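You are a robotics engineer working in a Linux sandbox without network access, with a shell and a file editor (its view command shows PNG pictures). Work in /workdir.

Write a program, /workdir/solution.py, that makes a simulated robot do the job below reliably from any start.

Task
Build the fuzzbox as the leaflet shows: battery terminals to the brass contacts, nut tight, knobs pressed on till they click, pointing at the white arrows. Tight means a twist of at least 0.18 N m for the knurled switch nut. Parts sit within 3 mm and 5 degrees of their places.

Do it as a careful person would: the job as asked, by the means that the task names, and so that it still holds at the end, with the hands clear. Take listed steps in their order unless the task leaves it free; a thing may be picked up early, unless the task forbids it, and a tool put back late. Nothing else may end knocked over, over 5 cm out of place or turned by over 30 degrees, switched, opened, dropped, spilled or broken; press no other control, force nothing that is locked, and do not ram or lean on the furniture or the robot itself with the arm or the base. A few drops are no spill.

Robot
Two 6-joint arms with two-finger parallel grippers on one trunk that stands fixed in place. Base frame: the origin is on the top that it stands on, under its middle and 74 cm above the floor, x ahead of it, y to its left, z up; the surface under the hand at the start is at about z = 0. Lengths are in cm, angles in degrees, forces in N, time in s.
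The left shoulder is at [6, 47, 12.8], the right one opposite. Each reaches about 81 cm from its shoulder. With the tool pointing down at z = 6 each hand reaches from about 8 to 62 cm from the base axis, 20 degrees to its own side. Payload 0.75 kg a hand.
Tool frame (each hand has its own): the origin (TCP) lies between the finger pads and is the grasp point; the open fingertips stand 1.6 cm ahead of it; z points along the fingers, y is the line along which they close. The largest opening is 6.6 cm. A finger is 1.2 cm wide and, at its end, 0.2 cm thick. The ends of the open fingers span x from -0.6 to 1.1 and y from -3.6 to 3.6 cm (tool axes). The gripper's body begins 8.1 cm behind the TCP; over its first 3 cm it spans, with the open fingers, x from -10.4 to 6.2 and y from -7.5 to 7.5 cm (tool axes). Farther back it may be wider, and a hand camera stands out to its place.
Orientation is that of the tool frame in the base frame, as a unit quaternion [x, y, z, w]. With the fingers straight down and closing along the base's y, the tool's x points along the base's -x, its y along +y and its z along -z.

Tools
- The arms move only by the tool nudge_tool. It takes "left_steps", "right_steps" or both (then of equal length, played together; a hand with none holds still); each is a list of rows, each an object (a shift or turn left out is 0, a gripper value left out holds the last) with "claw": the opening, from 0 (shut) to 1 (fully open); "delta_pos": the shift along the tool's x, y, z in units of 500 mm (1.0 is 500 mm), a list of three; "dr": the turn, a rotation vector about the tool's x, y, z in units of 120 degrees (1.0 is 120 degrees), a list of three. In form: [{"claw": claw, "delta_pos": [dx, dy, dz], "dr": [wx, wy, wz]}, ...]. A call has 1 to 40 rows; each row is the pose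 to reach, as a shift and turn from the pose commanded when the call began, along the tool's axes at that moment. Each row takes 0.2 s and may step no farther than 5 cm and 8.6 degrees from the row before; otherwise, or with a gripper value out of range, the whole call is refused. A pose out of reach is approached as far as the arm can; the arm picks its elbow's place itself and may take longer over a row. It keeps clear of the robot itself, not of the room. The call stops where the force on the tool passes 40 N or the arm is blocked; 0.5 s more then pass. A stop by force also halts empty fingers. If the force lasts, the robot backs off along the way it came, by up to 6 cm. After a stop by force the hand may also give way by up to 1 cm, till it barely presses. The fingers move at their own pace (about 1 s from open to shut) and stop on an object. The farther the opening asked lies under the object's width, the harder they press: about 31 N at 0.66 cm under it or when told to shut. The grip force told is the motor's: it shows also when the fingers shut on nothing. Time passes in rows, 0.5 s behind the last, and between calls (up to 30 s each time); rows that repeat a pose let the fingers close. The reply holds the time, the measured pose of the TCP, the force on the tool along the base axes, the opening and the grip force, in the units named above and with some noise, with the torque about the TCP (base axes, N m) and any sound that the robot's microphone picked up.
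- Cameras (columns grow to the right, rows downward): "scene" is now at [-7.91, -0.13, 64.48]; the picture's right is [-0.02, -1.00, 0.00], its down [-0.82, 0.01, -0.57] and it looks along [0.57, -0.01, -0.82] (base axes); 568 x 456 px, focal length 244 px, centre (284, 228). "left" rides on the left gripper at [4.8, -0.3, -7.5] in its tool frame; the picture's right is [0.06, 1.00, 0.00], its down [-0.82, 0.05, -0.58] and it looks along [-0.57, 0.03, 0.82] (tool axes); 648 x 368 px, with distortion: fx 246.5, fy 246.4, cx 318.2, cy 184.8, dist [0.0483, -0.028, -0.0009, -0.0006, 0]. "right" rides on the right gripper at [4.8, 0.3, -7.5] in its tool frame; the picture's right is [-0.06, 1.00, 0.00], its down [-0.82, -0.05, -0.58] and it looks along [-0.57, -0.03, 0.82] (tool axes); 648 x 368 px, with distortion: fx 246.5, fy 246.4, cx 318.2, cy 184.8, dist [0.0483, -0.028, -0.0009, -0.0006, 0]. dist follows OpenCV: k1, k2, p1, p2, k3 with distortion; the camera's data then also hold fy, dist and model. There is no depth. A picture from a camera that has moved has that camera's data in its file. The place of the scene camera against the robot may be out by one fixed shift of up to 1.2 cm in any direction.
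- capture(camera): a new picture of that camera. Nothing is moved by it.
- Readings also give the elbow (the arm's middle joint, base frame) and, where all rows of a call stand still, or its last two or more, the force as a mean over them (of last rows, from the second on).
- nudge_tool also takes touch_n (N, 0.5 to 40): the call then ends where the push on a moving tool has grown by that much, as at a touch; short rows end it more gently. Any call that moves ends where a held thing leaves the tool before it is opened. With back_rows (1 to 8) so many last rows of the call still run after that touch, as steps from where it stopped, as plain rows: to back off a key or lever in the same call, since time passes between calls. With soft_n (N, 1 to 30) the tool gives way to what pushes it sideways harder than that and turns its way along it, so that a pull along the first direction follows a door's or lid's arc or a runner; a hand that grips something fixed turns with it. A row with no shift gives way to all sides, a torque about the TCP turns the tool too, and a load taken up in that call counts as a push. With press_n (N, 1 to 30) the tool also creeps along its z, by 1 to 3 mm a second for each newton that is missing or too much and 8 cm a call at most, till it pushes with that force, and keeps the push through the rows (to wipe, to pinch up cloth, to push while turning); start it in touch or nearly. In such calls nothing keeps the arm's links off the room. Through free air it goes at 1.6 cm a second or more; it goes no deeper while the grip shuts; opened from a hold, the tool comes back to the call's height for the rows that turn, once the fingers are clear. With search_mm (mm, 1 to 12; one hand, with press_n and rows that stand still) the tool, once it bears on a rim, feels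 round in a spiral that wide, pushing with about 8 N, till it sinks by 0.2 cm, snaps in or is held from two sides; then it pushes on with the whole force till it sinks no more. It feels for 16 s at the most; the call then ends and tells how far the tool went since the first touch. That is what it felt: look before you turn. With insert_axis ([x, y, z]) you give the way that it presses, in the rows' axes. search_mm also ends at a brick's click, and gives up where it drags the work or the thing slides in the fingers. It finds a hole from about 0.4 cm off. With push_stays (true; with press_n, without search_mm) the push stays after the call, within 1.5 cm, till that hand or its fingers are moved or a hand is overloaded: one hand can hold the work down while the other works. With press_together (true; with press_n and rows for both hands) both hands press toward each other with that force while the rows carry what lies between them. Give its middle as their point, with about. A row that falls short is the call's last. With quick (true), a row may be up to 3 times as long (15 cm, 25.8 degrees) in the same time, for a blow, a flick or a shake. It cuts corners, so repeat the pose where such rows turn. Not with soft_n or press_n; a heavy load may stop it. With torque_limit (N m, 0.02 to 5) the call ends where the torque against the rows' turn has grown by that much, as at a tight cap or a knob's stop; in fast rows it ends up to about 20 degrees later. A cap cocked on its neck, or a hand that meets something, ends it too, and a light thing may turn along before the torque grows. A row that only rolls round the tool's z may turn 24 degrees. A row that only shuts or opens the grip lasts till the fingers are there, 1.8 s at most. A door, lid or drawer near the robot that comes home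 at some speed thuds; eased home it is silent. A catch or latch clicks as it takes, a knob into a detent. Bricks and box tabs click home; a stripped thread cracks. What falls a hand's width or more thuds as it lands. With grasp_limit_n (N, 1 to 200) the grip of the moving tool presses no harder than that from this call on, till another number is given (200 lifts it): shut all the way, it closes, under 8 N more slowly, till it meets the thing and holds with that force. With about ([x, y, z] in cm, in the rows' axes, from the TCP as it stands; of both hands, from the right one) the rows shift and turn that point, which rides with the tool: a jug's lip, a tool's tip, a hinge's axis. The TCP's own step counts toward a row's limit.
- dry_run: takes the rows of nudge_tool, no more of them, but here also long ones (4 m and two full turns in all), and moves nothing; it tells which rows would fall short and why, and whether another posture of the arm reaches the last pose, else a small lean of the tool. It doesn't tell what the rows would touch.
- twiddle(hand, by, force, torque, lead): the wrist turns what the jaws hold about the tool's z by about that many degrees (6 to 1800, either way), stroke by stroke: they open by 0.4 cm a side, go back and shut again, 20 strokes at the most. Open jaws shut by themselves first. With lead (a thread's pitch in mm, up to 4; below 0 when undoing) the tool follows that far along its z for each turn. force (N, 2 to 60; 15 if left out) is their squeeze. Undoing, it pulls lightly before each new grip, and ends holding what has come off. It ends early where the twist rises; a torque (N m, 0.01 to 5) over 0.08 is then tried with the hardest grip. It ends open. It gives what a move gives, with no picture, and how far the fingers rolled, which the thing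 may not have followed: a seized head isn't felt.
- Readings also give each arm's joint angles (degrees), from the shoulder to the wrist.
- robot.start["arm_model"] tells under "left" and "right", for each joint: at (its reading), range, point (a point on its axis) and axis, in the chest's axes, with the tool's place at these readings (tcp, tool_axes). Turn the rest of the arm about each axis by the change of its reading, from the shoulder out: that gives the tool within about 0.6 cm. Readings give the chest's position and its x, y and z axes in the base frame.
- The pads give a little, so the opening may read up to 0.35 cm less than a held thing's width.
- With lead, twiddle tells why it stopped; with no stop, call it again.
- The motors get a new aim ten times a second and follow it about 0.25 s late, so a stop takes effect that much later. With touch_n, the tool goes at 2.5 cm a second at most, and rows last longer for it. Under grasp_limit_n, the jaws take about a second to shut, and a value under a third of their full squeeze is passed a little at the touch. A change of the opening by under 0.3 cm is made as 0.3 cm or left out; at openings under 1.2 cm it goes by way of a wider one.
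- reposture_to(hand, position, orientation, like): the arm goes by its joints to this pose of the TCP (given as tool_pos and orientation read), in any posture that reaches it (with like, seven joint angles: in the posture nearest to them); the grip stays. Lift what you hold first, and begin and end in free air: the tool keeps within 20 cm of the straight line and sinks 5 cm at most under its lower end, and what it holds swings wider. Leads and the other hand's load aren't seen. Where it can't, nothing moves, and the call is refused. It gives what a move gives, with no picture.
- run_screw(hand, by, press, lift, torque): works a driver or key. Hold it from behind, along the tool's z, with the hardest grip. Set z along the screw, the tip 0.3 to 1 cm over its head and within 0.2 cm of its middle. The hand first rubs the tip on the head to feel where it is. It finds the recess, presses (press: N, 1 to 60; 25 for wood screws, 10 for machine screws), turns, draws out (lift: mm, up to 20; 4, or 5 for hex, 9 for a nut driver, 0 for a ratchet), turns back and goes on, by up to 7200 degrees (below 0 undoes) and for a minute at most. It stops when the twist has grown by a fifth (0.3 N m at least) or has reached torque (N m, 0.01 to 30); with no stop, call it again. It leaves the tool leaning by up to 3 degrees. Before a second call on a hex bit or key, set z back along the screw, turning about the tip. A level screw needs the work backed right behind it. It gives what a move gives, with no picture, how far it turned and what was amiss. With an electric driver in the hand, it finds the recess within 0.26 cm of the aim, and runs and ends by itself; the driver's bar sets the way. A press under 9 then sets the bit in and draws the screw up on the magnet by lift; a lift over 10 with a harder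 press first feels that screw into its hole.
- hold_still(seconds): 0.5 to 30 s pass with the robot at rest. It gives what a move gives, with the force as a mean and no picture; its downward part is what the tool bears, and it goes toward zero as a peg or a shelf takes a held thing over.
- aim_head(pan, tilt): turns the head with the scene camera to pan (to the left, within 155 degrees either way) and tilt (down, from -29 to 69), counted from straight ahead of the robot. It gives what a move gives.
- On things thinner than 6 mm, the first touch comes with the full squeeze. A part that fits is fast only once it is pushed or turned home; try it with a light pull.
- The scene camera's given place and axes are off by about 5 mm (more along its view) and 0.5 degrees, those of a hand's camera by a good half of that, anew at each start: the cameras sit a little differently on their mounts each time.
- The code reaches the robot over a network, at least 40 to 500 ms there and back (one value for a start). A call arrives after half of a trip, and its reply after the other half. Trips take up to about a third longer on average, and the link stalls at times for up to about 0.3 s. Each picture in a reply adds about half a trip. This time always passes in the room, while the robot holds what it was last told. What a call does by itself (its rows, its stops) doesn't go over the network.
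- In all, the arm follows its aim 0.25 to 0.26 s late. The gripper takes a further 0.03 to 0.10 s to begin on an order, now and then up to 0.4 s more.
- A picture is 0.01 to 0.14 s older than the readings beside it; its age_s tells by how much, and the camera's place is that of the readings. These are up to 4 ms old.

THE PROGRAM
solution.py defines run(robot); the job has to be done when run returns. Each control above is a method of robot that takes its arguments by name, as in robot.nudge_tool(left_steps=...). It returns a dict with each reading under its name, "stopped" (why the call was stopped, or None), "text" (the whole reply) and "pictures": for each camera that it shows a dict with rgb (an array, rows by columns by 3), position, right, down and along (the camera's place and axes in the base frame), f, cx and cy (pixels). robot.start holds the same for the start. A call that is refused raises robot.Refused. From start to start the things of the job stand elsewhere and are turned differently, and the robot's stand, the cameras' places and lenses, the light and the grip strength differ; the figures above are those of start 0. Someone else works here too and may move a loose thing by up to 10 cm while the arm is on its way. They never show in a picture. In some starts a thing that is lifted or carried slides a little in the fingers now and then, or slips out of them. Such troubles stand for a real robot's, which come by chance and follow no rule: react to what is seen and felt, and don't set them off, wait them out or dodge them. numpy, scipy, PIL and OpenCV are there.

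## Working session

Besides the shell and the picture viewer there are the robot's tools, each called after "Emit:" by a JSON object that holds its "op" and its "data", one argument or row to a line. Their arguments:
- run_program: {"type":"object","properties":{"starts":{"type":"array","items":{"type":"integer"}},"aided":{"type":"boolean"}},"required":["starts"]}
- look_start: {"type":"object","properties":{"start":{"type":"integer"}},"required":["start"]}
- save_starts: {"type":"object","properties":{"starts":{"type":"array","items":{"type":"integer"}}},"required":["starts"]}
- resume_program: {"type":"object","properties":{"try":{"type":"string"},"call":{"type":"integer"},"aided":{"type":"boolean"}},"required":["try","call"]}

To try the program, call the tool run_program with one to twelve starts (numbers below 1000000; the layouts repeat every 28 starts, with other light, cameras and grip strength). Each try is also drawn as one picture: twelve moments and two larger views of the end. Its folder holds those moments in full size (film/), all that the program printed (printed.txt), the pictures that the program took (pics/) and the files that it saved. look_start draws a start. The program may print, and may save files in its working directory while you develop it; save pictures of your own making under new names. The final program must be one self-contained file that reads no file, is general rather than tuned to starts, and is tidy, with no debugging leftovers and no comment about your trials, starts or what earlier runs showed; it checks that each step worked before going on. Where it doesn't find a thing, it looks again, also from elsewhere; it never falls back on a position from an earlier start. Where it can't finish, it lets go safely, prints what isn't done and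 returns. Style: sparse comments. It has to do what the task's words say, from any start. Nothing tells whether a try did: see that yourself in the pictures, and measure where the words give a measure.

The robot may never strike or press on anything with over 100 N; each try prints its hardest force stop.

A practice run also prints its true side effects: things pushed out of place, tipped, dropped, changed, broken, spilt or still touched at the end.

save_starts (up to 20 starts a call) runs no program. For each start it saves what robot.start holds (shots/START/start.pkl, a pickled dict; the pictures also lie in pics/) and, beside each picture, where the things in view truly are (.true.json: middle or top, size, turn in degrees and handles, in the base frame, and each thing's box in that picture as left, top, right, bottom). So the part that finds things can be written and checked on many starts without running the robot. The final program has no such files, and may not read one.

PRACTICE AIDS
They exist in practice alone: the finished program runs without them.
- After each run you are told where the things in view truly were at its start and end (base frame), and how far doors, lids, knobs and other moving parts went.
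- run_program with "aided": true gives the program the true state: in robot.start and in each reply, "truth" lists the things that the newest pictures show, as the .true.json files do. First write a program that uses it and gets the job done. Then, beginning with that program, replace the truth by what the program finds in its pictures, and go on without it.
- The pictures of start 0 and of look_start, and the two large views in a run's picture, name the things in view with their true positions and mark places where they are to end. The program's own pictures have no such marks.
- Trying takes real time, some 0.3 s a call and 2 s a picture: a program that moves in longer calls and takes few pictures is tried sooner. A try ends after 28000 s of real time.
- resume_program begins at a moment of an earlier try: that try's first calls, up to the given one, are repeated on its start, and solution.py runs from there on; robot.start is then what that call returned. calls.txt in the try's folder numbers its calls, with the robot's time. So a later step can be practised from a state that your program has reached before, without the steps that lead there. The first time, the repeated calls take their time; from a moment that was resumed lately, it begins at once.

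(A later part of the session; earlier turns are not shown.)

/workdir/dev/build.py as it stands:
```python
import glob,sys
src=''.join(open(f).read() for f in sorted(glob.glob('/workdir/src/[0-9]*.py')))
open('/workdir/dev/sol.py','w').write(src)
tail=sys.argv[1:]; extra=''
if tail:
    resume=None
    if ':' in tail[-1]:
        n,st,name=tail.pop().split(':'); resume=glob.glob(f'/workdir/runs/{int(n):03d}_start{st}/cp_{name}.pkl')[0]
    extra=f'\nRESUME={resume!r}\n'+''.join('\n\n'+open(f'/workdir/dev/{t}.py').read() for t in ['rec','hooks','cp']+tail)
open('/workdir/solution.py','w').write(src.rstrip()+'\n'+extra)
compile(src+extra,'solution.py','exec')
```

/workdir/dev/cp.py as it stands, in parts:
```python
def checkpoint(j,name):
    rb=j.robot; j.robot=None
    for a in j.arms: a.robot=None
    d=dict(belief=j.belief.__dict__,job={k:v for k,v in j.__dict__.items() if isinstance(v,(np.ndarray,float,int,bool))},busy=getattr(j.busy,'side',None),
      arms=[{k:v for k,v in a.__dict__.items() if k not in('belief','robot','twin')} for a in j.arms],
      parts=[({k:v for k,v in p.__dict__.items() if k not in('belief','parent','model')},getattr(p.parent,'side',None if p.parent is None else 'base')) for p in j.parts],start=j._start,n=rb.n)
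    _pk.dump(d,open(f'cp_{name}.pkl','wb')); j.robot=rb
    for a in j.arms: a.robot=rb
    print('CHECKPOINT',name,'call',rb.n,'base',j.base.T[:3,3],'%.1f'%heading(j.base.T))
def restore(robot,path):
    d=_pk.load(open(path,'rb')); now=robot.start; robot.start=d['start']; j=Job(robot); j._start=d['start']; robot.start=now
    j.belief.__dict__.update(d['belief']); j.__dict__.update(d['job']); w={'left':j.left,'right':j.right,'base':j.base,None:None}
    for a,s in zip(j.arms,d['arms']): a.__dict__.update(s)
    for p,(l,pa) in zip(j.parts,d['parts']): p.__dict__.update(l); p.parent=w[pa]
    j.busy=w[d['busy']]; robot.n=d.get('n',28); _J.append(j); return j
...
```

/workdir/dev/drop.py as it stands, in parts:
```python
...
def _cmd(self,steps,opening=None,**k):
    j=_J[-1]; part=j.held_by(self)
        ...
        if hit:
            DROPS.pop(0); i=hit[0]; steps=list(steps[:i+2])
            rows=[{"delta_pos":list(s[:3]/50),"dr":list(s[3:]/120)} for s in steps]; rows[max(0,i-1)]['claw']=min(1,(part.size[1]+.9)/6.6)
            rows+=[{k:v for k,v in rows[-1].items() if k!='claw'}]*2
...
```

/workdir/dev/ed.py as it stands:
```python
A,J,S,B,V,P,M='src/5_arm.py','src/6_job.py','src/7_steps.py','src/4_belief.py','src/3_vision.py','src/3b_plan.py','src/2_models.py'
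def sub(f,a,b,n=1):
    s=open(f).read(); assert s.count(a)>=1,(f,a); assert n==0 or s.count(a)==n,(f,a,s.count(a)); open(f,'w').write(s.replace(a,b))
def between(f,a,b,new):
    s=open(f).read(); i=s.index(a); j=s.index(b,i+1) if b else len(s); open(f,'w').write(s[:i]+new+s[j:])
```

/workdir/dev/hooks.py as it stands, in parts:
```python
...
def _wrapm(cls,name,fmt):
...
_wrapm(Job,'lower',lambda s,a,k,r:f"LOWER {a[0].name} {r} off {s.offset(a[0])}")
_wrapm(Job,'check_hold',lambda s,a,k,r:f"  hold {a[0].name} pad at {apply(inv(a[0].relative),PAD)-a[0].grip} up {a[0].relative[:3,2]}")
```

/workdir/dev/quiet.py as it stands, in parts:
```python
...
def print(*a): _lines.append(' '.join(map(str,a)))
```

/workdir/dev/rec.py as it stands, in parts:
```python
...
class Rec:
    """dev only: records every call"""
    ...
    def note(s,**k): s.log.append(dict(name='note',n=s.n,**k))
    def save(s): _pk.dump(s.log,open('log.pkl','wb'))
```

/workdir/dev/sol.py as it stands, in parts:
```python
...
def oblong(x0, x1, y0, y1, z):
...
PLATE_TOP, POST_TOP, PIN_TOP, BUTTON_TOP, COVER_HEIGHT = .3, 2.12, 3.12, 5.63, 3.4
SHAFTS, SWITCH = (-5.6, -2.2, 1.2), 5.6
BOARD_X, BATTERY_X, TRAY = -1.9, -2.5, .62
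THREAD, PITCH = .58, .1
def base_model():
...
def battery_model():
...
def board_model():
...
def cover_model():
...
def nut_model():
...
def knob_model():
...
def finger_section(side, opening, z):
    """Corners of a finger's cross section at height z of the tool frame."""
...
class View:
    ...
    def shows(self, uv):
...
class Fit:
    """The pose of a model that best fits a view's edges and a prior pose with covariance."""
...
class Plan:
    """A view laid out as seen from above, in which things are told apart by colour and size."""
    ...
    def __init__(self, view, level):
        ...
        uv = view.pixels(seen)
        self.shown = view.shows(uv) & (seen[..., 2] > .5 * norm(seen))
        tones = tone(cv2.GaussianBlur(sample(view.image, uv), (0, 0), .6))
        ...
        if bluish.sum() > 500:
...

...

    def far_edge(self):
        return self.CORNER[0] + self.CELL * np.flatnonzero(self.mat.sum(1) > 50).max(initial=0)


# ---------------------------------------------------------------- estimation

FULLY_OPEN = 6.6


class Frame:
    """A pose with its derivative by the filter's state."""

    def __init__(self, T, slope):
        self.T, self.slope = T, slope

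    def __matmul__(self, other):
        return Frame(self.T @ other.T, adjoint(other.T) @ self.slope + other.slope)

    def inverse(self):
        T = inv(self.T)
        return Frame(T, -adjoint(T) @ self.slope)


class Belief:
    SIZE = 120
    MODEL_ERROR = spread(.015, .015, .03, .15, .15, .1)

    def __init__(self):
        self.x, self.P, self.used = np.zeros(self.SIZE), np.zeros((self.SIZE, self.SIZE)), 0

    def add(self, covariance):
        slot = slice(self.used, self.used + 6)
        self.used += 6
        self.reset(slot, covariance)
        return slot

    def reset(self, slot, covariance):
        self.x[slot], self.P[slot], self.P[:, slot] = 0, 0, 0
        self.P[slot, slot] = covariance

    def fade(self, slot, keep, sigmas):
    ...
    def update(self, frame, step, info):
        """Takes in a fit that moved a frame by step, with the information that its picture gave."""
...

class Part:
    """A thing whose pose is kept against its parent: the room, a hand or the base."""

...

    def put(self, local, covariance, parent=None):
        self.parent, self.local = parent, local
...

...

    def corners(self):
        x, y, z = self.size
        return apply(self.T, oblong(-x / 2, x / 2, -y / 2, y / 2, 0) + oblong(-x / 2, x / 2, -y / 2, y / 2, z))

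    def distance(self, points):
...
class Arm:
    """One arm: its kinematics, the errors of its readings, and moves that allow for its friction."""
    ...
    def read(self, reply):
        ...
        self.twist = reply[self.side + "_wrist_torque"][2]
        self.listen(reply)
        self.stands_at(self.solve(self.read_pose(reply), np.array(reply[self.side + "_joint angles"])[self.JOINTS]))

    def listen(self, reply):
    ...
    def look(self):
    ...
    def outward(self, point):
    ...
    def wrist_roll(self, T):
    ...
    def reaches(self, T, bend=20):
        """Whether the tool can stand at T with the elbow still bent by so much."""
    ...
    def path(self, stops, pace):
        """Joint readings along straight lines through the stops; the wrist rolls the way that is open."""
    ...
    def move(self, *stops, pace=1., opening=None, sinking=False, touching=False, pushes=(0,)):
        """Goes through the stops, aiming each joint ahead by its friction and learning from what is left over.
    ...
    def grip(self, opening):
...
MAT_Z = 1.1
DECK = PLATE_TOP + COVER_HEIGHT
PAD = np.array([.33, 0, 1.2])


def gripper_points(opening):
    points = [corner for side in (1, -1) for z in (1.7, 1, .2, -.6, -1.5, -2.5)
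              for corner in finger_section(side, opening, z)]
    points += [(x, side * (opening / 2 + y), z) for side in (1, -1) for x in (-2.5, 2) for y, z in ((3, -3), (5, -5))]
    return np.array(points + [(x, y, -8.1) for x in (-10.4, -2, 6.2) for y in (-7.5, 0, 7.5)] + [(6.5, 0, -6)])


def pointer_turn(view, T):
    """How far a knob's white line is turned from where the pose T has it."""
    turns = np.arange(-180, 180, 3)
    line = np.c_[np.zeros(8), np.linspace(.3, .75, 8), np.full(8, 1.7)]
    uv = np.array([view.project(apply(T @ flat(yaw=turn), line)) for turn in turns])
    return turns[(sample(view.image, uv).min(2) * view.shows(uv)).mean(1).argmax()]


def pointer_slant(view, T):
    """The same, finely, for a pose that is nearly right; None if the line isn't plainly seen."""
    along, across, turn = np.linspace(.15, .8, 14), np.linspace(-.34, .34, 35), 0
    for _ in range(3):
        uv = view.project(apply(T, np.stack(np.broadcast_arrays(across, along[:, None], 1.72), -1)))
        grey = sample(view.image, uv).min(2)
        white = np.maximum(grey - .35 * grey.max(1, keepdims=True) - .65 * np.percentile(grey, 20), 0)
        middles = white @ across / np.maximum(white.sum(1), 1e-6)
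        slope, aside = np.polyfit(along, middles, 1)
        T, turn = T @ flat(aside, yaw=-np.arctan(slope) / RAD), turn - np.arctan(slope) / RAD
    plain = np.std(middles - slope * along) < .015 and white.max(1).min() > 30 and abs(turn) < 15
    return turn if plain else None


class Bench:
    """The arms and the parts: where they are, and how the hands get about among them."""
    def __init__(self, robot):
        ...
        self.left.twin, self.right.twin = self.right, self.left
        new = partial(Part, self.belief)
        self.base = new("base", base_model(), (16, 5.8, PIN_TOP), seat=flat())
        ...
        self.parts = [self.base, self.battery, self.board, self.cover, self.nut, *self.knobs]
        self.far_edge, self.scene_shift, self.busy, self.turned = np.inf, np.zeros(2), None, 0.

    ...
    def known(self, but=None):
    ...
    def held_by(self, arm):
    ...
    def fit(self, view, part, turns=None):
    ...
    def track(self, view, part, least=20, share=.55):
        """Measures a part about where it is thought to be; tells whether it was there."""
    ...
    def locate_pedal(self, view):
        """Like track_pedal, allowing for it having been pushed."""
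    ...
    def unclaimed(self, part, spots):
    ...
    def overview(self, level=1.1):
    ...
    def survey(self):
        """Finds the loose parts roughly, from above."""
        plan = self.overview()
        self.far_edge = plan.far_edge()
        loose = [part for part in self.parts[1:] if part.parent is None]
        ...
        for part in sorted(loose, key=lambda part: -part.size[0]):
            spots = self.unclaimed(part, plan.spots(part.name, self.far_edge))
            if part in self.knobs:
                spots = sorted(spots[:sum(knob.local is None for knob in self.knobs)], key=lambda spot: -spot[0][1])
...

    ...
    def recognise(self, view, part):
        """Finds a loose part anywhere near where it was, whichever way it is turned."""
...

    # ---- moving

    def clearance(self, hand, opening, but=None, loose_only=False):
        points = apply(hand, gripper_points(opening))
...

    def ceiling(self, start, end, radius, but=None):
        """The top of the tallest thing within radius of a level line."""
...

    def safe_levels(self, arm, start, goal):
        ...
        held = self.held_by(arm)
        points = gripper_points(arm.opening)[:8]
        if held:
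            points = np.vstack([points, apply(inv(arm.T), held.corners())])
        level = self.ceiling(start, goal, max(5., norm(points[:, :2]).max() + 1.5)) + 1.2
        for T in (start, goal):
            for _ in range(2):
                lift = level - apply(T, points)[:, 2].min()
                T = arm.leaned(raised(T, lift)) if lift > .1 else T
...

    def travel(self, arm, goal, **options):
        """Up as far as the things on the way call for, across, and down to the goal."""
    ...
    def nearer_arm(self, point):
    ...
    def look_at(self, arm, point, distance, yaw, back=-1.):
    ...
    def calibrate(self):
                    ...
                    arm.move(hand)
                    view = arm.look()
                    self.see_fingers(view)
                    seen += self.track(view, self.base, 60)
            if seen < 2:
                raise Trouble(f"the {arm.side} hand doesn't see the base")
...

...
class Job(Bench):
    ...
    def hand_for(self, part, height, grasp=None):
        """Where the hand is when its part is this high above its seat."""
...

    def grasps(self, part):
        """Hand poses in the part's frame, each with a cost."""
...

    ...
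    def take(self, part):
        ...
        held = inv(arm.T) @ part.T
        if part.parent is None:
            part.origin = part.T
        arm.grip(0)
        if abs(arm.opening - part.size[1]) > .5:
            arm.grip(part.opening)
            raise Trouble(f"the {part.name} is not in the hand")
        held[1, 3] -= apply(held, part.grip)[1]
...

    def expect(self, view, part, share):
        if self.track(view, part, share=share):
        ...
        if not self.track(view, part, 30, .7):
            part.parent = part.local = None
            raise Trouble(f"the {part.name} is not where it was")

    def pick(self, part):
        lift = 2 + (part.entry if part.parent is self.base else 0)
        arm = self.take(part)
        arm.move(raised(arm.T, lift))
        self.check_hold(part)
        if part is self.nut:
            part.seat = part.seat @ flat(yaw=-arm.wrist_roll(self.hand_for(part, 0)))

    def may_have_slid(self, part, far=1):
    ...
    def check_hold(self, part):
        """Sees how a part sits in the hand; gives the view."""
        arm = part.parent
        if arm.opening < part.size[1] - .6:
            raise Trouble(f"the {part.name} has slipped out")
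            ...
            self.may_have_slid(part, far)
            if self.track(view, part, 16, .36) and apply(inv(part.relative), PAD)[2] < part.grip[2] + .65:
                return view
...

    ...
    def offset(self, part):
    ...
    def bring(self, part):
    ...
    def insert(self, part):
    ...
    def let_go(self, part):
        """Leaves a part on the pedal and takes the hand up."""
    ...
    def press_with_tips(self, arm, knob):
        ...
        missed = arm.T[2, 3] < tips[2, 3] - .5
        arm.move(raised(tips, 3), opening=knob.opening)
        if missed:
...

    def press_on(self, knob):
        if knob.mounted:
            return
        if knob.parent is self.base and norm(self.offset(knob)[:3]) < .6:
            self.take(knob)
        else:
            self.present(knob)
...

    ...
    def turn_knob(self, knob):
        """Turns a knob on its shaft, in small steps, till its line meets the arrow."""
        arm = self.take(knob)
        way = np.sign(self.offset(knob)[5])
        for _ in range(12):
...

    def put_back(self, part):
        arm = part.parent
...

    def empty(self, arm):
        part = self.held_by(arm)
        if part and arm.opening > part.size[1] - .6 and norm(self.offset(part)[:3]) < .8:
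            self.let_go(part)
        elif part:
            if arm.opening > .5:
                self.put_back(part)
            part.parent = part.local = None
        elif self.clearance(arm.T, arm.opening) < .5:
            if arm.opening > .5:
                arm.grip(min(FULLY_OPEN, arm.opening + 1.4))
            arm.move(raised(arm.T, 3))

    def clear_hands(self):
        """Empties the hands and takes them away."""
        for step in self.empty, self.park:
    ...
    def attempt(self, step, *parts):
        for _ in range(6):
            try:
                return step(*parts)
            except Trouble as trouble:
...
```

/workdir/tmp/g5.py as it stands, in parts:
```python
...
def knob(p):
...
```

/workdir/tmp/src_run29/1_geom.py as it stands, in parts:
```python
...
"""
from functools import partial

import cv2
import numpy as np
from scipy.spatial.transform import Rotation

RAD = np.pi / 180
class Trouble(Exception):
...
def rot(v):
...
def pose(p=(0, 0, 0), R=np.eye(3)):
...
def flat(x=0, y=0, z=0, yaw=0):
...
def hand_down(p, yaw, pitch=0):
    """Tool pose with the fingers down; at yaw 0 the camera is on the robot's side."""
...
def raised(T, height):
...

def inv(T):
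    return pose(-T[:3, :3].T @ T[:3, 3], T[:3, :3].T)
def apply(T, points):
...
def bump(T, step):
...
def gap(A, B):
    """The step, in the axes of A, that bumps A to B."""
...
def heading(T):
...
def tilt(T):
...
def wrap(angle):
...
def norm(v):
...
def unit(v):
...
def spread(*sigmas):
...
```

View /workdir/tmp/a.png

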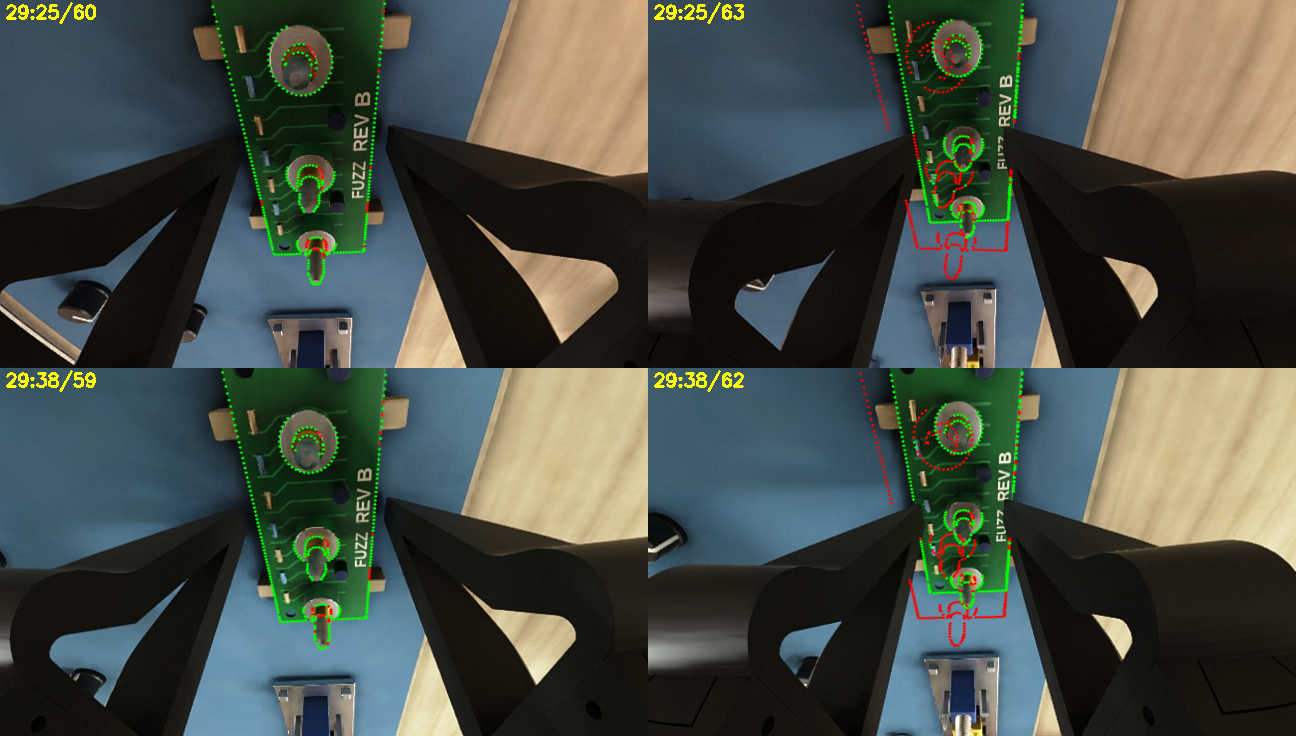

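```bash
cd /workdir && python3 tmp/sl.py 20 21 22 23 24 25 26 27 29 2>&1 | grep '!' | cut -c1-260; grep -l "sits badly" runs/*/dev.txt runs/*/printed.txt 2>/dev/null | xargs -n1 dirname | sort -u; grep -h -B6 -E "trouble: .*(held thing|slipped)" runs/02[0-7]*/dev.txt runs/02[0-7]*/printed.txt 2>/dev/null | grep -E "^\[|trouble" | cut -c1-200 | head -50
```

```text
022_start5 73:cir [0.02 0.01 0.36] 2deg | 101:!stopped in row 5 (left hand): t | 122:cov [0.04 0.   0.68] 1deg
023_start0 39:bat [0.03 0.   0.32] 1deg | 218:!row 1 steps farther than a row 
023_start1 29:!the battery has moved | 43:!the battery has moved
023_start2 195:!row 1 steps farther than a row 
023_start6 153:!row 1 steps farther than a row 
023_start7 232:!row 1 steps farther than a row 
023_start8 200:!row 1 steps farther than a row 
023_start9 33:!the battery has moved | 39:!the battery has moved | 45:!the battery has moved
023_start11 86:cir [0.01 0.01 0.25] 0deg | 88:!stopped in row 3 (right hand): 
023_start16 29:!the battery has moved
024_start2 206:!stopped in row 3 (right hand): 
024_start7 328:kno [-0.05 -0.02  0.05] 8deg | 332:!the knob has moved | 334:!the knob has moved
024_start10 93:cov [0.02 0.   0.32] 0deg | 376:!the knob has moved
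024_start12 370:!stopped in row 7 (left hand): t
024_start16 81:!the cover has moved
025_start18 38:bat [ 0.08 -0.01  0.36] 1deg | 94:cov first [-0.01  0.03  2.07] | 95:!stopped in row 1 (left hand): t | 110:!stopped in row 5 (left hand): t
runs/023_start10
runs/023_start13
runs/023_start16
runs/023_start7
runs/024_start16
runs/029_start25
runs/029_start38
[370] t=709.3 L  [27. 35. 12.] y-30 err [  0.15 -19.17  -0.91] [  1.3   0.9 -20.5] f [-0.9  0.1  0.3] w 0.0  stopped in row 7 (left hand): the held thing left the tool; the commanded pose is now the m
trouble: stopped in row 7 (left hand): the held thing left the tool; the commanded pose is now the measured one
[202] t=372.8 Rs [27.44 -1.63  7.13] y-145 err [0.07 0.13 0.13] [ 0.3 -0.2 -0.1] f [-3.2 -4.  -0.2] w 4.03   
[203] R grip 0.0 -> 2.32 f [ 4.6  7.9 -0.2]  
[204] R roll 300 -> 107 tw -0.03 w 1.84 z 7.32 f [3.6 4.8 2.7] stopped in row 6 (right hand): the torque grew by the amount asked; the commanded pose is now the measured one 
[205] t=378.4 Lt [26.28 11.67  6.34] y-98 err [ 0.24 -0.24  0.35] [-1.1  0.2  0.1] f [-1.6  2.   1.7] w 0.0   
[206] t=380.1 Lt [26.28 11.67  5.99] y-98 err [ 0.24 -0.34  0.74] [-1.4 -0.2  0.2] f [1.1 0.  0.5] w 0.0  stopped in row 3 (right hand): the held thing left the tool; the commanded pose is now the mea
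trouble: stopped in row 3 (right hand): the held thing left the tool; the commanded pose is now the measured one
[92] L grip 0.0 -> 5.74 f [ 1.8 -2.6 -0.8]  
[93] t=154.5 L  [25.15 25.29  6.35] y-95 err [ 0.12 -0.23 -0.01] [-0.1 -0.1  0. ] f [-0.2 -0.2 -4.1] w 5.8   
[95] t=156.5 L  [29.5   5.37 13.52] y-91 err [-4.28 19.64 -6.54] [-0.4  0.1 -4.2] f [-0.7  0.6 -0.8] w 0.0  stopped in row 1 (left hand): the held thing left the tool; the commanded pose is now the me
trouble: stopped in row 1 (left hand): the held thing left the tool; the commanded pose is now the measured one
[107] L grip 0.0 -> 5.74 f [ 0.8 -0.7 -0.2]  
[108] t=178.6 L  [25.27 25.23  6.39] y-96 err [-0.01 -0.14 -0.23] [ 0.3  0.1 -0.1] f [-0.3  0.8 -5. ] w 5.74   
[110] t=181.1 L  [29.45  5.55 11.58] y-91 err [-3.57 17.11  0.05] [ 0.2  0.  -4.4] f [ 1.3 -2.4  0.5] w 0.0  stopped in row 5 (left hand): the held thing left the tool; the commanded pose is now the m
trouble: stopped in row 5 (left hand): the held thing left the tool; the commanded pose is now the measured one
[98] L grip 0.0 -> 5.74 f [-1.5  1.1 -1.1]  
[99] t=154.7 L  [28.83 27.2   6.54] y-73 err [-0.12  0.12 -0.07] [ 0.1  0.2 -0.1] f [ 0.6  0.1 -5.6] w 5.74   
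[101] t=157.3 L  [20.51  5.86 12.14] y-90 err [ 7.33 19.36  0.04] [-0.4  0.8 15.8] f [ 0.3 -0.1  0.7] w 0.0  stopped in row 5 (left hand): the held thing left the tool; the commanded pose is now the m
trouble: stopped in row 5 (left hand): the held thing left the tool; the commanded pose is now the measured one
[85] t=120.3 R  [20.15  4.04  9.81] y91 err [-0.01 -0.18 -0.13] [-0.1 -0.3  0. ] f [-2.8 -8.5 -2.3] w 4.28   
[87] t=122.2 R  [27.1   6.07  9.83] y91 err [-0.13 -0.1  -0.21] [-0.3  0.1 -0. ] f [-5.8 -9.9 -2.5] w 4.28   
[88] t=123.9 Rs [27.1   6.07  6.83] y91 err [ 0.07 -0.16 -0.57] [-0.6  0.6  0.4] f [-3.7 -7.7  0.3] w 3.02 off [ 0.17  0.06  1.43 -0.62 -0.6   0.41] stopped in row 3 (right hand): the held thing left 
trouble: stopped in row 3 (right hand): the held thing left the tool; the commanded pose is now the measured one
```

```bash
cd /workdir && cat > tmp/e4.py <<'EOF'
import sys; sys.path.insert(0,'dev')
from ed import *
G='src/1_geom.py'
sub(G,'from scipy.spatial.transform','from scipy.optimize import least_squares\nfrom scipy.spatial.transform')
sub(G,'''def inv(T):''','''def backed(T, distance):
    """A tool pose drawn back as steeply upward as what lies between its open fingers allows."""
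    return pose(distance * unit([0, 0, 1] - T[2, 1] * T[:3, 1])) @ T


def inv(T):''')

# ---- plan
sub(P,'''        self.shown = view.shows(uv)''','''        self.eye, self.level = view.T[:3, 3], level
        self.shown = view.shows(uv)''')
sub(P,'''    def far_edge(self):
        return self.CORNER[0] + self.CELL * np.flatnonzero(self.mat.sum(1) > 50).max(initial=0)
''','''    def far_edge(self):
        return self.CORNER[0] + self.CELL * np.flatnonzero(self.mat.sum(1) > 50).max(initial=0)

    def free_spots(self, near, radius):
        """Places on the mat with about this much room round them."""
        room = self.CELL * cv2.distanceTransform(self.mat * ~self.odd, cv2.DIST_L2, 3)[::15, ::15]
        xy = self.CORNER + 15 * self.CELL * np.argwhere(room > 2)
        return xy[np.argsort(norm(xy - near) / 10 - np.minimum(room[room > 2], radius))]

    def extents(self, name, near, radius):
        """Directions in which a thing's outline is seen, and how far it reaches along them."""
        patches = [cells for cells in self.patches(name) if norm(self.CORNER + self.CELL * cells.mean(0) - near) < radius]
        if not patches:
            return np.zeros((0, 2)), np.zeros(0)
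        cells, angles = np.vstack(patches), np.arange(0, 360, 15) * RAD
        directions = np.c_[np.cos(angles), np.sin(angles)]
        tips = cells[(cells @ directions.T).argmax(0)]
        seen = cv2.erode(self.shown.astype(np.uint8), np.ones((7, 7), np.uint8))[tuple(tips.T)] > 0
        return directions[seen], ((self.CORNER + self.CELL * tips) * directions).sum(1)[seen]

    def shadow(self, points):
        return (self.eye + (points - self.eye) * (self.eye[2] - self.level) / (self.eye[2] - points[:, 2:]))[:, :2]


def poses_from_outlines(plans, name, body, rough):
    """Poses near a rough one at which a body casts the outlines in the plans, with each of its look-alike turns."""
    corners = np.vstack([body.low, body.high])
    middle = corners.mean(0)
    extents = [plan.extents(name, rough[:2, 3], norm(corners - middle).max() + 1.5) for plan in plans]
    if sum(len(reach) for _, reach in extents) < 20:
        return []

    def misses(step, start):
        points = apply(bump(start, step), corners - middle)
        return np.concatenate([(plan.shadow(points) @ directions.T).max(0) - reach
                               for plan, (directions, reach) in zip(plans, extents)] + [step / 300])

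    found, poses = [], []
    for yaw in (0, 60, 120):
        for roll in (10, 55, 100, 145):
            start = rough @ flat(yaw=yaw) @ pose(R=rot([roll, 0, 0]))
            best = least_squares(misses, np.zeros(6), args=(start,), loss="soft_l1", f_scale=.15, x_scale=[1] * 3 + [20] * 3)
            found.append((best.cost, bump(start, best.x)))
    found.sort(key=lambda pair: pair[0])
    for cost, T in found:
        if cost < 2 * found[0][0] and all(norm(gap(other, T)[3:]) > 10 for other in poses):
            poses += [T @ pose(R=rot(turn)) for turn in np.vstack([np.zeros(3), 180 * np.eye(3)])]
    return [T @ pose(-middle) for T in poses[:12]]
''')

# ---- parts
between(B,'class Part:','    def put(self','''class Hold:
    """A way to grip a part, by a frame with y along the closing line and z toward the hand."""

    def __init__(self, width, point, yaw=0, roll=0, leans=(0, 8, -8, 15, -15, 22, -22)):
        self.width, self.point, self.leans = width, np.array(point, float), leans
        self.T = flat(*point, yaw) @ pose(R=rot([roll, 0, 0]))
        self.opening = np.clip(width + 1.3, 2, FULLY_OPEN)

    def grasp(self, yaw, lean):
        return self.T @ hand_down((0, 0, 0), yaw, lean) @ pose(-PAD)


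class Part:
    """A thing whose pose is kept against its parent: the room, a hand or the base."""

    def __init__(self, belief, name, model, size, seat, entry=0., slack=0., holds=(), spare_holds=()):
        """seat: its place on the base; entry, slack: how far above that it can catch; spare holds serve to turn it over."""
        self.belief, self.name, self.model, self.size = belief, name, model, np.array(size, float)
        self.seat, self.entry, self.slack, self.holds, self.spare_holds = seat, entry, slack, holds, spare_holds
        self.round, self.long = size[0] == size[1], size[0] > 10
        self.hold, self.origin, self.mounted, self.upset = None, None, False, False
        self.slot, self.parent, self.local = belief.add(np.zeros((6, 6))), None, None

    def lose(self):
        self.parent = self.local = None

''')
sub(B,'FULLY_OPEN = 6.6\n','FULLY_OPEN = 6.6\nPAD = np.array([.33, 0, 1.2])\n')
sub(B,'''    def corners(self):
        x, y, z = self.size
        return apply(self.T, oblong(-x / 2, x / 2, -y / 2, y / 2, 0) + oblong(-x / 2, x / 2, -y / 2, y / 2, z))
''','''    def corners(self, T=None):
        x, y, z = self.size / [2, 2, 1]
        return apply(self.T if T is None else T, oblong(-x, x, -y, y, 0) + oblong(-x, x, -y, y, z))

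    def room(self, points):
        """How near the points come to its solids."""
        local = apply(inv(self.T), points)
        return min((local @ solid.normals.T - solid.offsets).max(1).min() for solid in self.model)
''')

# ---- bench
sub(J,'PAD = np.array([.33, 0, 1.2])\n','')
between(J,'def gripper_points','def pointer_turn','''def gripper_points(opening):
    sections = np.array([finger_section(side, opening, z) for z in (1.7, 1, .2, -.6, -1.5, -2.5) for side in (1, -1)])
    roots = [(x, side * (opening / 2 + y), z) for side in (1, -1) for x in (-2.5, 2) for y, z in ((3, -3), (5, -5))]
    body = [(x, y, -8.1) for x in np.linspace(-10.4, 6.2, 9) for y in np.linspace(-7.5, 7.5, 8)]
    return np.vstack([*sections, *(sections[:, ::2] + sections[:, 1::2]) / 2, roots, body, (6.5, 0, -6)])


def kit(belief):
    """The base and what goes on it, in the leaflet's order."""
    new, all_round = partial(Part, belief), range(0, 360, 8)
    return [new("base", base_model(), (16, 5.8, PIN_TOP), flat()),
            new("battery", battery_model(), (4.8, 2.6, 1.75), flat(BATTERY_X, 0, TRAY), 1.4, .28,
                [Hold(2.6, (.15, 0, .85))],
                [Hold(2.6, (.15, 0, .87), leans=all_round), Hold(4.8, (0, 0, .87), yaw=90, leans=all_round),
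                 *[Hold(1.75, (.15, .5 * side, .87), roll=-90 * side) for side in (1, -1)]]),
            new("circuit board", board_model(), (11, 4.4, 2.9), flat(BOARD_X, 0, POST_TOP), 1, .3,
                [Hold(4.4, (0, 0, -.25)), Hold(1.6, (SHAFTS[1] - BOARD_X, 0, .95))],
                [Hold(.16, (0, 1.7 * side, .08), roll=-90 * side) for side in (1, -1)]),
            new("cover", cover_model(), (16, 5.8, COVER_HEIGHT), flat(0, 0, PLATE_TOP), 2.1, .25,
                [Hold(5.8, (0, 0, 2.1))],
                [hold for side in (1, -1) for hold in (Hold(COVER_HEIGHT, (0, 2.1 * side, 1.7), roll=-90 * side),
                                                       Hold(.2, (0, 2.8 * side, 1), roll=180))]),
            new("nut", nut_model(), (2.8, 2.8, 1.2), flat(SWITCH, 0, DECK + THREAD), 1.35, .5,
                [Hold(2.8, (0, 0, .7))], [Hold(2.8, (0, 0, .6), yaw=90, leans=all_round)]),
            *[new("knob", knob_model(), (2, 2, 1.7), flat(x, 0, DECK + .1), 1.22, .95,
                  [Hold(2, (0, 0, 1))], [Hold(2, (0, 0, .85), yaw=90, leans=all_round)]) for x in SHAFTS]]


''')
between(J,'        new = partial(Part, self.belief)','        self.far_edge, self','''        self.base, self.battery, self.board, self.cover, self.nut, *self.knobs = self.parts = kit(self.belief)
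''')
sub(J,'self.far_edge, self.scene_shift, self.busy, self.turned = np.inf, np.zeros(2), None, 0.','self.plan, self.far_edge, self.scene_shift, self.busy, self.turned = None, np.inf, np.zeros(2), None, 0.')
sub(J,'''        plan = self.overview()
        self.far_edge = plan.far_edge()''','''        self.plan = self.overview()
        self.far_edge = self.plan.far_edge()''')
sub(J,'''            spots = self.unclaimed(part, plan.spots(part.name, self.far_edge))
''','''            spots = self.plan.spots(part.name, self.far_edge)
            if part.round or not part.upset:
                spots = self.unclaimed(part, spots)
''')
sub(J,'''    # ---- moving

''','''    def examine(self, part):
        """Finds a part that may have fallen, any way up, from its outlines and edges in several views."""
        rough = flat(*part.T[:2, 3], MAT_Z + 1.1, heading(part.T))
        middle, arm = rough[:3, 3], self.nearer_arm(rough[:3, 3])
        along = arm.outward(middle) + wrap(2 * (heading(rough) - arm.outward(middle))) / 2
        views = [self.look_at(arm, middle, 7 + .7 * part.size[0], along + turn) for turn in (-80, 80, 0)]
        others = [(other.model, other.T) for other in self.known(but=part)]
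        covariance, best = spread(.25, .25, .25, 5, 3, 3), (0, None)
        for T in poses_from_outlines([Plan(view, middle[2]) for view in views], part.name, part.model[0], rough):
            fits = [Fit(view, part.model, T, covariance, others, [0]) for view in views]
            best = max(best, (sum(fit.merit for fit in fits), T), key=lambda pair: pair[0])
        if best[1] is None:
            return False
        part.put(best[1], covariance)
        return self.track(views[-1], part, share=.45)

    # ---- moving

''')
between(J,'    def clearance(','    def ceiling(','''    def clearance(self, hand, opening, but=None, loose_only=False, floor=0.):
        points = apply(hand, gripper_points(opening))
        if points[:, 2].min() < floor + .1:
            return -1
        others = [other for other in self.known(but) if not isinstance(other.parent, Arm)]
        room = [other.room(points) for other in others
                if not (loose_only and self.base in (other, other.parent) and other not in self.knobs)]
        return min(room + [(self.far_edge + .5 * points[:, 2] - points[:, 0]).min()])

''')
sub(J,'''        points = gripper_points(arm.opening)[:8]
        if held:
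            points = np.vstack([points, apply(inv(arm.T), held.corners())])
        level = self.ceiling(start, goal, max(5., norm(points[:, :2]).max() + 1.5)) + 1.2
''','''        points = gripper_points(arm.opening)
        if held:
            points = np.vstack([points, apply(inv(arm.T), held.corners())])
        turned = [points @ T[:3, :3].T for T in (start, goal)]
        radius = max(norm(p[p[:, 2] < p[:, 2].min() + 2.5, :2]).max() for p in turned)
        level = self.ceiling(start, goal, max(5., radius + 1.5)) + 1.2
''')

# ---- steps
between(S,'    def grasps(self','    def expect(self','''    def at_seat(self, part):
        return norm(self.offset(part)[:3]) < .8

    def room_to_take(self, part, hold, hand):
        floor = min(MAT_Z, part.corners()[:, 2].min())
        return min(self.clearance(T, hold.opening, part, self.at_seat(part), floor) for T in (hand, backed(hand, 2)))

    def plan_grasp(self, part):
        """The arm, hold and grasp that serve both for taking the part and for putting it on its seat."""
        options, nearer = [], self.nearer_arm(part.T[:3, 3])
        hold = part.holds[-1 if part.upset else 0]
        for yaw, lean, arm in product(range(0, 360, 15) if part.round else (0, 180), hold.leans, self.arms):
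            grasp = hold.grasp(yaw, lean)
            here, there = part.T @ grasp, self.hand_for(part, 0, grasp)
            if part is self.nut:
                there = self.hand_for(part, 0, flat(yaw=-arm.wrist_roll(there)) @ grasp)
            rolls = [arm.wrist_roll(here), arm.wrist_roll(there)]
            options.append((abs(lean) / 10 + (norm(rolls) / 170) ** 2 + (arm is not nearer), arm, grasp, here, there))
        least, best = np.inf, None
        for cost, arm, grasp, here, there in sorted(options, key=lambda option: option[0]):
            if cost >= least or tilt(part.T) > 45:
                break
            room = min(self.room_to_take(part, hold, here), self.clearance(there, hold.opening, part, True))
            cost += 6 * max(0, 1 - room) ** 2
            top = raised(there, BUTTON_TOP + 1 - part.seat[2, 3])
            if room > .1 and cost < least and all(arm.reaches(T) for T in (top, raised(here, 4), there, here)):
                least, best = cost, (arm, hold, grasp)
        return best

    def plan_turn(self, part):
        """The arm, hold, grasp and goal that leave a part on a free spot, and as near upright as can be."""
        options, lying = [], np.arctan2(part.T[2, 1], part.T[2, 2]) / RAD
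        rolls = [(side * roll, roll) for roll in (0, 15, 30, 45, 90, 104) for side in (1, -1) if roll < 50 or tilt(part.T) > 150]
        for hold in [*part.holds, *part.spare_holds]:
            for grasp in (hold.grasp(yaw, lean) for yaw in (0, 180) for lean in hold.leans):
                here = part.T @ grasp
                room = self.room_to_take(part, hold, here) if tilt(here) > 125 else -1
                for roll, cost in rolls + [(lying, 300)] if room > .1 else []:
                    goal = pose(R=rot([roll, 0, 0])) @ flat(z=-part.size[2] / 2)
                    goal = raised(goal, MAT_Z - part.corners(goal)[:, 2].min())
                    heights = [apply(T, gripper_points(hold.opening))[-73:, 2].min() - MAT_Z for T in (here, goal @ grasp)]
                    cost += 30 * max(0, 1 - room) + 15 * max(0, 2.5 - min(heights)) - (tilt(here) + tilt(goal @ grasp)) / 20
                    if min(heights) > .7:
                        options.append((cost, hold, grasp, goal))
        spots = self.plan.free_spots(part.T[:2, 3], part.size[0] / 2 + 4)[:4]
        for _, hold, grasp, goal in sorted(options, key=lambda option: option[0])[:80]:
            here = part.T @ grasp
            for arm in sorted(self.arms, key=lambda arm: norm(here[:3, 3] - arm.pivots[0])):
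                if arm.reaches(here) and arm.reaches(raised(here, 6)):
                    goals = [flat(*xy, yaw=yaw) @ goal for xy in spots for yaw in range(0, 360, 30)]
                    for T in sorted(goals, key=lambda T: norm(gap(here, T @ grasp) / [1, 1, 1, 10, 10, 10])):
                        there = T @ grasp
                        if (self.clearance(there, hold.opening, part, floor=MAT_Z) > 1
                                and arm.reaches(there) and arm.reaches(raised(there, 7))):
                            return arm, hold, grasp, T
        raise Trouble(f"no way to take the {part.name}")

    def find(self, part):
        fresh = part.local is None or part.upset
        if fresh:
            self.survey()
        if part.local is None:
            return self.find_on_seat(part)
        if not part.upset:
            top = apply(part.T, (0, 0, part.size[2]))
            arm = self.nearer_arm(top)
            yaw = arm.outward(top) / 2
            if part.long:
                yaw += wrap(2 * (heading(part.T) - yaw)) / 2
            if self.recognise(self.look_at(arm, top, 9 if part.long else 7, yaw, part.size[0] / 2 - 2.5), part):
                return
        elif self.examine(part):
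            return
        part.lose()
        part.upset ^= fresh
        raise Trouble(f"the {part.name} is not where it was")

    def find_on_seat(self, part):
        part.put(part.seat, spread(.3, .3, .6, 5, 5, 5), self.base)
        top = apply(part.T, (0, 0, part.size[2]))
        for yaw in (0, 60, -60):
            view = self.look_at(self.nearer_arm(top), top, 8, yaw)
            if self.locate_pedal(view) and self.track(view, part, 25, .7):
                return
        part.lose()
        part.upset = True
        raise Trouble(f"the {part.name} is not in sight")

    def take(self, part, arm, hold, grasp):
        """Closes a hand on a part where it lies."""
        self.travel(arm, backed(part.T @ grasp, min(3.5, part.size[2] - hold.point[2] + 1.8)), opening=hold.opening)
        self.expect(arm.look(), part, .5)
        arm.reach(backed(part.T @ grasp, 1.1), across=.2, along=.4, tries=2)
        arm.reach(part.T @ grasp)
        self.expect(arm.look(), part, .4)
        held = inv(arm.T) @ part.T
        if part.parent is None:
            part.origin = part.T
        arm.grip(0)
        if abs(arm.opening - hold.width) > .5:
            arm.grip(hold.opening)
            raise Trouble(f"the {part.name} is not in the hand")
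        held[1, 3] -= apply(held, hold.point)[1]
        part.put(held, np.zeros((6, 6)), arm)
        part.hold, arm.clicked = hold, False
        self.may_have_slid(part)

''')
sub(G,'from functools import partial\n','from functools import partial\nfrom itertools import product\n')
sub(S,'''            part.parent = part.local = None
            raise Trouble(f"the {part.name} is not where it was")

    def pick(self, part):
        lift = 2 + (part.entry if part.parent is self.base else 0)
        arm = self.take(part)
        arm.move(raised(arm.T, lift))
        self.check_hold(part)
        if part is self.nut:
            part.seat = part.seat @ flat(yaw=-arm.wrist_roll(self.hand_for(part, 0)))
''','''            part.lose()
            raise Trouble(f"the {part.name} is not where it was")

    def pick(self, part, arm, hold, grasp):
        lift = 2 + (part.entry if norm(self.offset(part)[:3]) < 3 else 0)
        self.take(part, arm, hold, grasp)
        arm.move(raised(arm.T, lift))
        self.check_hold(part)

    def fetch(self, part):
        """Picks a part up fit for its seat; one that lies badly is first set straight."""
        for _ in range(4):
            if part.parent is None:
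                self.find(part)
            plan = self.plan_grasp(part)
            if plan:
                return self.pick(part, *plan)
            *plan, goal = self.plan_turn(part)
            self.pick(part, *plan)
            part.origin = goal
            self.put_down(part)
        raise Trouble(f"the {part.name} doesn't come to lie upright")

    def put_down(self, part):
        arm = part.parent
        there = part.origin @ inv(part.relative)
        if self.at_seat(part) or norm(gap(arm.T, there) / [1, 1, 9, 10, 10, 10]) > 1:
            self.travel(arm, raised(there, 2.5))
        arm.move(raised(there, .6), sinking=True)
        arm.move(there, touching=True)
        arm.grip(part.hold.opening)
        part.lose()
        part.upset = True
        arm.move(backed(arm.T, 3))
''')
sub(S,'arm.opening < part.size[1] - .6','arm.opening < part.hold.width - .6')
sub(S,'apply(inv(part.relative), PAD)[2] < part.grip[2] + .65','apply(part.relative, part.hold.point)[2] < PAD[2] + .65')
sub(S,'''        arm.grip(part.opening)
        part.put(local''','''        arm.grip(part.hold.opening)
        part.put(local''')
sub(S,'''            part.parent = part.local = None
            raise Trouble(f"the {part.name} is not on the pedal")''','''            part.lose()
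            part.upset = True
            raise Trouble(f"the {part.name} is not on the pedal")''')
sub(S,'''        if part.parent is None:
            self.find(part)
        self.pick(part)
        self.bring(part)''','''        self.fetch(part)
        if part is self.nut:
            part.seat = part.seat @ flat(yaw=-part.parent.wrist_roll(self.hand_for(part, 0)))
        self.bring(part)''')
sub(S,'opening=knob.opening','opening=knob.hold.opening')
sub(S,'''        if knob.parent is self.base and norm(self.offset(knob)[:3]) < .6:
            self.take(knob)
''','''        if knob.parent is self.base and self.at_seat(knob):
            self.regrip_knob(knob)
''')
sub(S,'''        arm = self.take(knob)
        way =''','''        self.regrip_knob(knob)
        arm, way =''')
sub(S,'arm, way = np.sign','arm, way = knob.parent, np.sign')
sub(S,'''    def press_on(self, knob):''','''    def regrip_knob(self, knob):
        plan = self.plan_grasp(knob)
        if not plan:
            raise Trouble("no way to take the knob")
        self.take(knob, *plan)

    def press_on(self, knob):''')
between(S,'    def put_back(self','    def clear_hands','''    def empty(self, arm):
        part = self.held_by(arm)
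        if part and arm.opening < part.hold.width - .6:
            part.lose()
            part.upset = True
        elif part and self.at_seat(part):
            self.let_go(part)
        elif part:
            self.put_down(part)
        elif self.clearance(arm.T, arm.opening) < .5:
            if arm.opening > .5:
                arm.grip(min(FULLY_OPEN, arm.opening + 1.4))
            arm.move(backed(arm.T, 3))

''')
sub(S,'''        for _ in range(6):
            try:
                return step''','''        for _ in range(8):
            try:
                return step''')
# dev harness
sub('dev/hooks.py','apply(inv(a[0].relative),PAD)-a[0].grip','apply(inv(a[0].relative),PAD)-a[0].hold.point')
sub('dev/drop.py','part.size[1]+.9','part.hold.width+.9')
sub('dev/cp.py',"if k not in('belief','parent','model')}","if k not in('belief','parent','model','holds','spare_holds','hold')}")
sub('dev/cp.py',"p.__dict__.update(l); p.parent=w[pa]","p.__dict__.update(l); p.parent=w[pa]; p.hold=p.holds[0] if p.holds else None")
EOF
python3 tmp/e4.py && python3 dev/build.py && grep -n "\.grip\[\|part\.opening\|part\.grip\|size\[1\]" src/*.py; grep -h "CHECKPOINT drop\|^DROP" runs/028_start*/dev.txt | head -3; for s in 0 1 2 3 4 5 6 7 8 9 10 11; do echo $s $(grep -h "CHECKPOINT drop" runs/028_start$s/dev.txt | cut -d' ' -f4); done | tr '\n' ';'
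```

```text
src/4_belief.py:81:        self.round, self.long = size[0] == size[1], size[0] > 10
DROP battery 0 [27.33  6.39  5.32] None
CHECKPOINT drop call 43 base [27.33  3.8   1.29] -90.4
DROP circuit board 0 [27.83  5.53  8.7 ] None
0 43;1 68;2 100;3 39;4 73;5 100;6 40;7 68;8 101;9 39;10 66;11 93;
```

```bash
cd /workdir && grep -h "^cwd" runs/028_start{0,1}/dev.txt; cat > tmp/e5.py <<'EOF'
import sys; sys.path.insert(0,'dev')
from ed import *
sub(A,'''        self.listen(reply)
        view = View(''','''        self.opening = reply[self.side + "_gripper_width"]
        self.listen(reply)
        view = View(''')
sub(S,'''        if arm.opening < part.hold.width - .6:
            raise Trouble(f"the {part.name} has slipped out")
        view = arm.look()
''','''        view = arm.look()
        if arm.opening < part.hold.width - .6:
            raise Trouble(f"the {part.name} has slipped out")
''')
EOF
python3 tmp/e5.py
cat > dev/x11.py <<'EOF'
import os as _os
_pfo=poses_from_outlines
def poses_from_outlines(plans,name,body,rough):
    t=_tm.process_time(); r=_pfo(plans,name,body,rough); print('OUTLINES',len(r),'%.1fs'%(_tm.process_time()-t),[(T[:3,3].round(1),T[2,:3].round(2)) for T in r[::4]]); return r
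_ex=Bench.examine
def _examine(s,part):
    s.robot.note(kind='examine0',part=part.name,idx=s.parts.index(part),rough=part.T,all=[None if p.local is None else p.T for p in s.parts])
    r=_ex(s,part); print('EXAMINE',part.name,r,part.T[:3,3],'yaw %.0f'%heading(part.T),'up',part.T[2,:3]); return r
Bench.examine=_examine
_lk=Arm.look
def _look(s):
    v=_lk(s); s.robot.note(kind='look',cam=v.T,hand=s.T,opening=s.opening); return v
Arm.look=_look
_wrapm(Job,'plan_turn',lambda s,a,k,r:f"TURN {r[0].side} w{r[1].width} here tilt {180-tilt(a[0].T@r[2]):.0f} there tilt {180-tilt(r[3]@r[2]):.0f} goal {r[3][:3,3]} tilt {tilt(r[3]):.0f}")
def _finish(robot):
    robot.save(); open('dev.txt','w').write('\n'.join(_lines)+'\n'); _bi.print('; '.join(l[:60] for l in _lines if l.startswith(('trouble','Trace','TURN','DONE'))))
def run(robot):
    robot=Rec(robot)
    try:
        s=int(_os.getcwd().split('start')[-1])
        j=restore(robot,f'/workdir/runs/{FROM:03d}_start{s}/cp_drop.pkl'); part=next(p for p in j.parts[1:] if not p.mounted); part.upset=True
        j.attempt(j.mount,part); print('DONE')
    except Exception:
        import traceback; print(traceback.format_exc())
    finally: _finish(robot)
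EOF
echo 'FROM=28' > dev/f28.py; python3 dev/build.py quiet f28 x11
```

```text
cwd /workdir/runs/028_start0 drops [('battery', 0)]
cwd /workdir/runs/028_start1 drops [('circuit board', 0)]
```

Emit:
{"op": "resume_program", "data": {
  "try": "028_start3",
  "call": 39
}}

```text
start 3: the program ran to its end; ended at 76 s after 5 calls; force stops 0; side effects: none; picture: runs/030_start3/film.png
truly, at the start (base frame, cm): yellow pedal battery middle [34.8, 23.9, 2.0], turned -5.0 degrees; fuzz circuit board middle [26.5, -17.0, 3.6], turned -90.0 degrees; orange pedal cover middle [36.8, 31.0, 2.8], turned 7.0 degrees; knurled switch nut middle [42.3, 11.8, 1.7], turned 36.0 degrees; black pedal knob middle [43.3, -5.4, 2.0], turned -110.0 degrees; black pedal knob middle [38.3, -10.2, 2.0], turned 147.0 degrees; black pedal knob middle [41.5, -14.6, 2.0], turned 125.0 degrees; pedal base middle [27.5, 4.0, 4.1], turned -90.0 degrees; pedal parts board middle [34.0, 4.0, 1.1], turned -90.0 degrees; fuzzbox leaflet middle [58.5, 4.0, 13.3], turned -90.0 degrees; teal t-shirt middle [59.2, -34.8, 4.4], its own corners (two of the hem, then the upper outer ends) [[49.8, -35.6, 0.3], [60.2, -32.9, 0.2], [51.1, -47.6, 1.2], [52.3, -28.8, 0.1]], the middle of its top edge [70.2, -38.0, 0.5], 12% lying open
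truly, at the end (base frame, cm): yellow pedal battery middle [30.8, 7.7, 2.5], turned -90.0 degrees; fuzz circuit board middle [26.5, -17.0, 3.6], turned -90.0 degrees; orange pedal cover middle [36.8, 31.0, 2.8], turned 7.0 degrees; black pedal knob middle [43.3, -5.4, 2.0], turned -110.0 degrees; black pedal knob middle [38.3, -10.2, 2.0], turned 147.0 degrees; black pedal knob middle [41.5, -14.6, 2.0], turned 125.0 degrees; pedal base middle [27.5, 4.0, 4.1], turned -90.0 degrees; pedal parts board middle [34.0, 4.0, 1.1], turned -90.0 degrees; fuzzbox leaflet middle [58.5, 4.0, 13.3], turned -90.0 degrees; teal t-shirt middle [59.2, -34.8, 4.4], its own corners (two of the hem, then the upper outer ends) [[49.8, -35.6, 0.3], [60.2, -32.9, 0.2], [51.1, -47.6, 1.2], [52.3, -28.8, 0.1]], the middle of its top edge [70.2, -38.0, 0.5], 12% lying open
Traceback (most recent call last):
  File "solution.py", lin
```

Emit:
{"op": "resume_program", "data": {
  "try": "028_start6",
  "call": 40
}}

```text
start 6: the program ran to its end; ended at 77 s after 5 calls; force stops 0; side effects: none; picture: runs/031_start6/film.png
truly, at the start (base frame, cm): yellow pedal battery middle [34.9, 27.3, 2.0], turned 15.0 degrees; fuzz circuit board middle [26.5, -17.0, 3.6], turned -90.0 degrees; orange pedal cover middle [27.5, 24.5, 2.8], turned -94.0 degrees; knurled switch nut middle [40.4, 12.9, 1.7], turned 79.0 degrees; black pedal knob middle [37.5, -2.0, 2.0], turned -65.0 degrees; black pedal knob middle [42.2, -7.8, 2.0], turned -28.0 degrees; black pedal knob middle [40.3, -15.6, 2.0], turned 36.0 degrees; pedal base middle [27.5, 4.0, 4.1], turned -90.0 degrees; pedal parts board middle [34.0, 4.0, 1.1], turned -90.0 degrees; fuzzbox leaflet middle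 [60.5, -0.4, 13.3], turned -90.0 degrees; teal t-shirt middle [59.2, -34.8, 4.4], its own corners (two of the hem, then the upper outer ends) [[49.8, -35.6, 0.3], [60.2, -32.9, 0.2], [51.1, -47.6, 1.2], [52.3, -28.8, 0.1]], the middle of its top edge [70.2, -38.0, 0.5], 12% lying open
truly, at the end (base frame, cm): yellow pedal battery middle [32.3, 19.1, 2.4], turned -73.0 degrees; fuzz circuit board middle [26.5, -17.0, 3.6], turned -90.0 degrees; orange pedal cover middle [27.5, 24.5, 2.8], turned -94.0 degrees; knurled switch nut middle [40.4, 12.9, 1.7], turned 79.0 degrees; black pedal knob middle [37.5, -2.0, 2.0], turned -65.0 degrees; black pedal knob middle [42.2, -7.8, 2.0], turned -28.0 degrees; black pedal knob middle [40.3, -15.6, 2.0], turned 36.0 degrees; pedal parts board middle [34.0, 4.0, 1.1], turned -90.0 degrees; pedal base middle [27.5, 4.0, 4.1], turned -90.0 degrees; fuzzbox leaflet middle [60.5, -0.4, 13.3], turned -90.0 degrees; teal t-shirt middle [59.2, -34.8, 4.4], its own corners (two of the hem, then the upper outer ends) [[49.8, -35.6, 0.3], [60.2, -32.9, 0.2], [51.1, -47.6, 1.2], [52.3, -28.8, 0.1]], the middle of its top edge [70.2, -38.0, 0.5], 12% lying open
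Traceback (most recent call last):
  File "solution.py", lin
```

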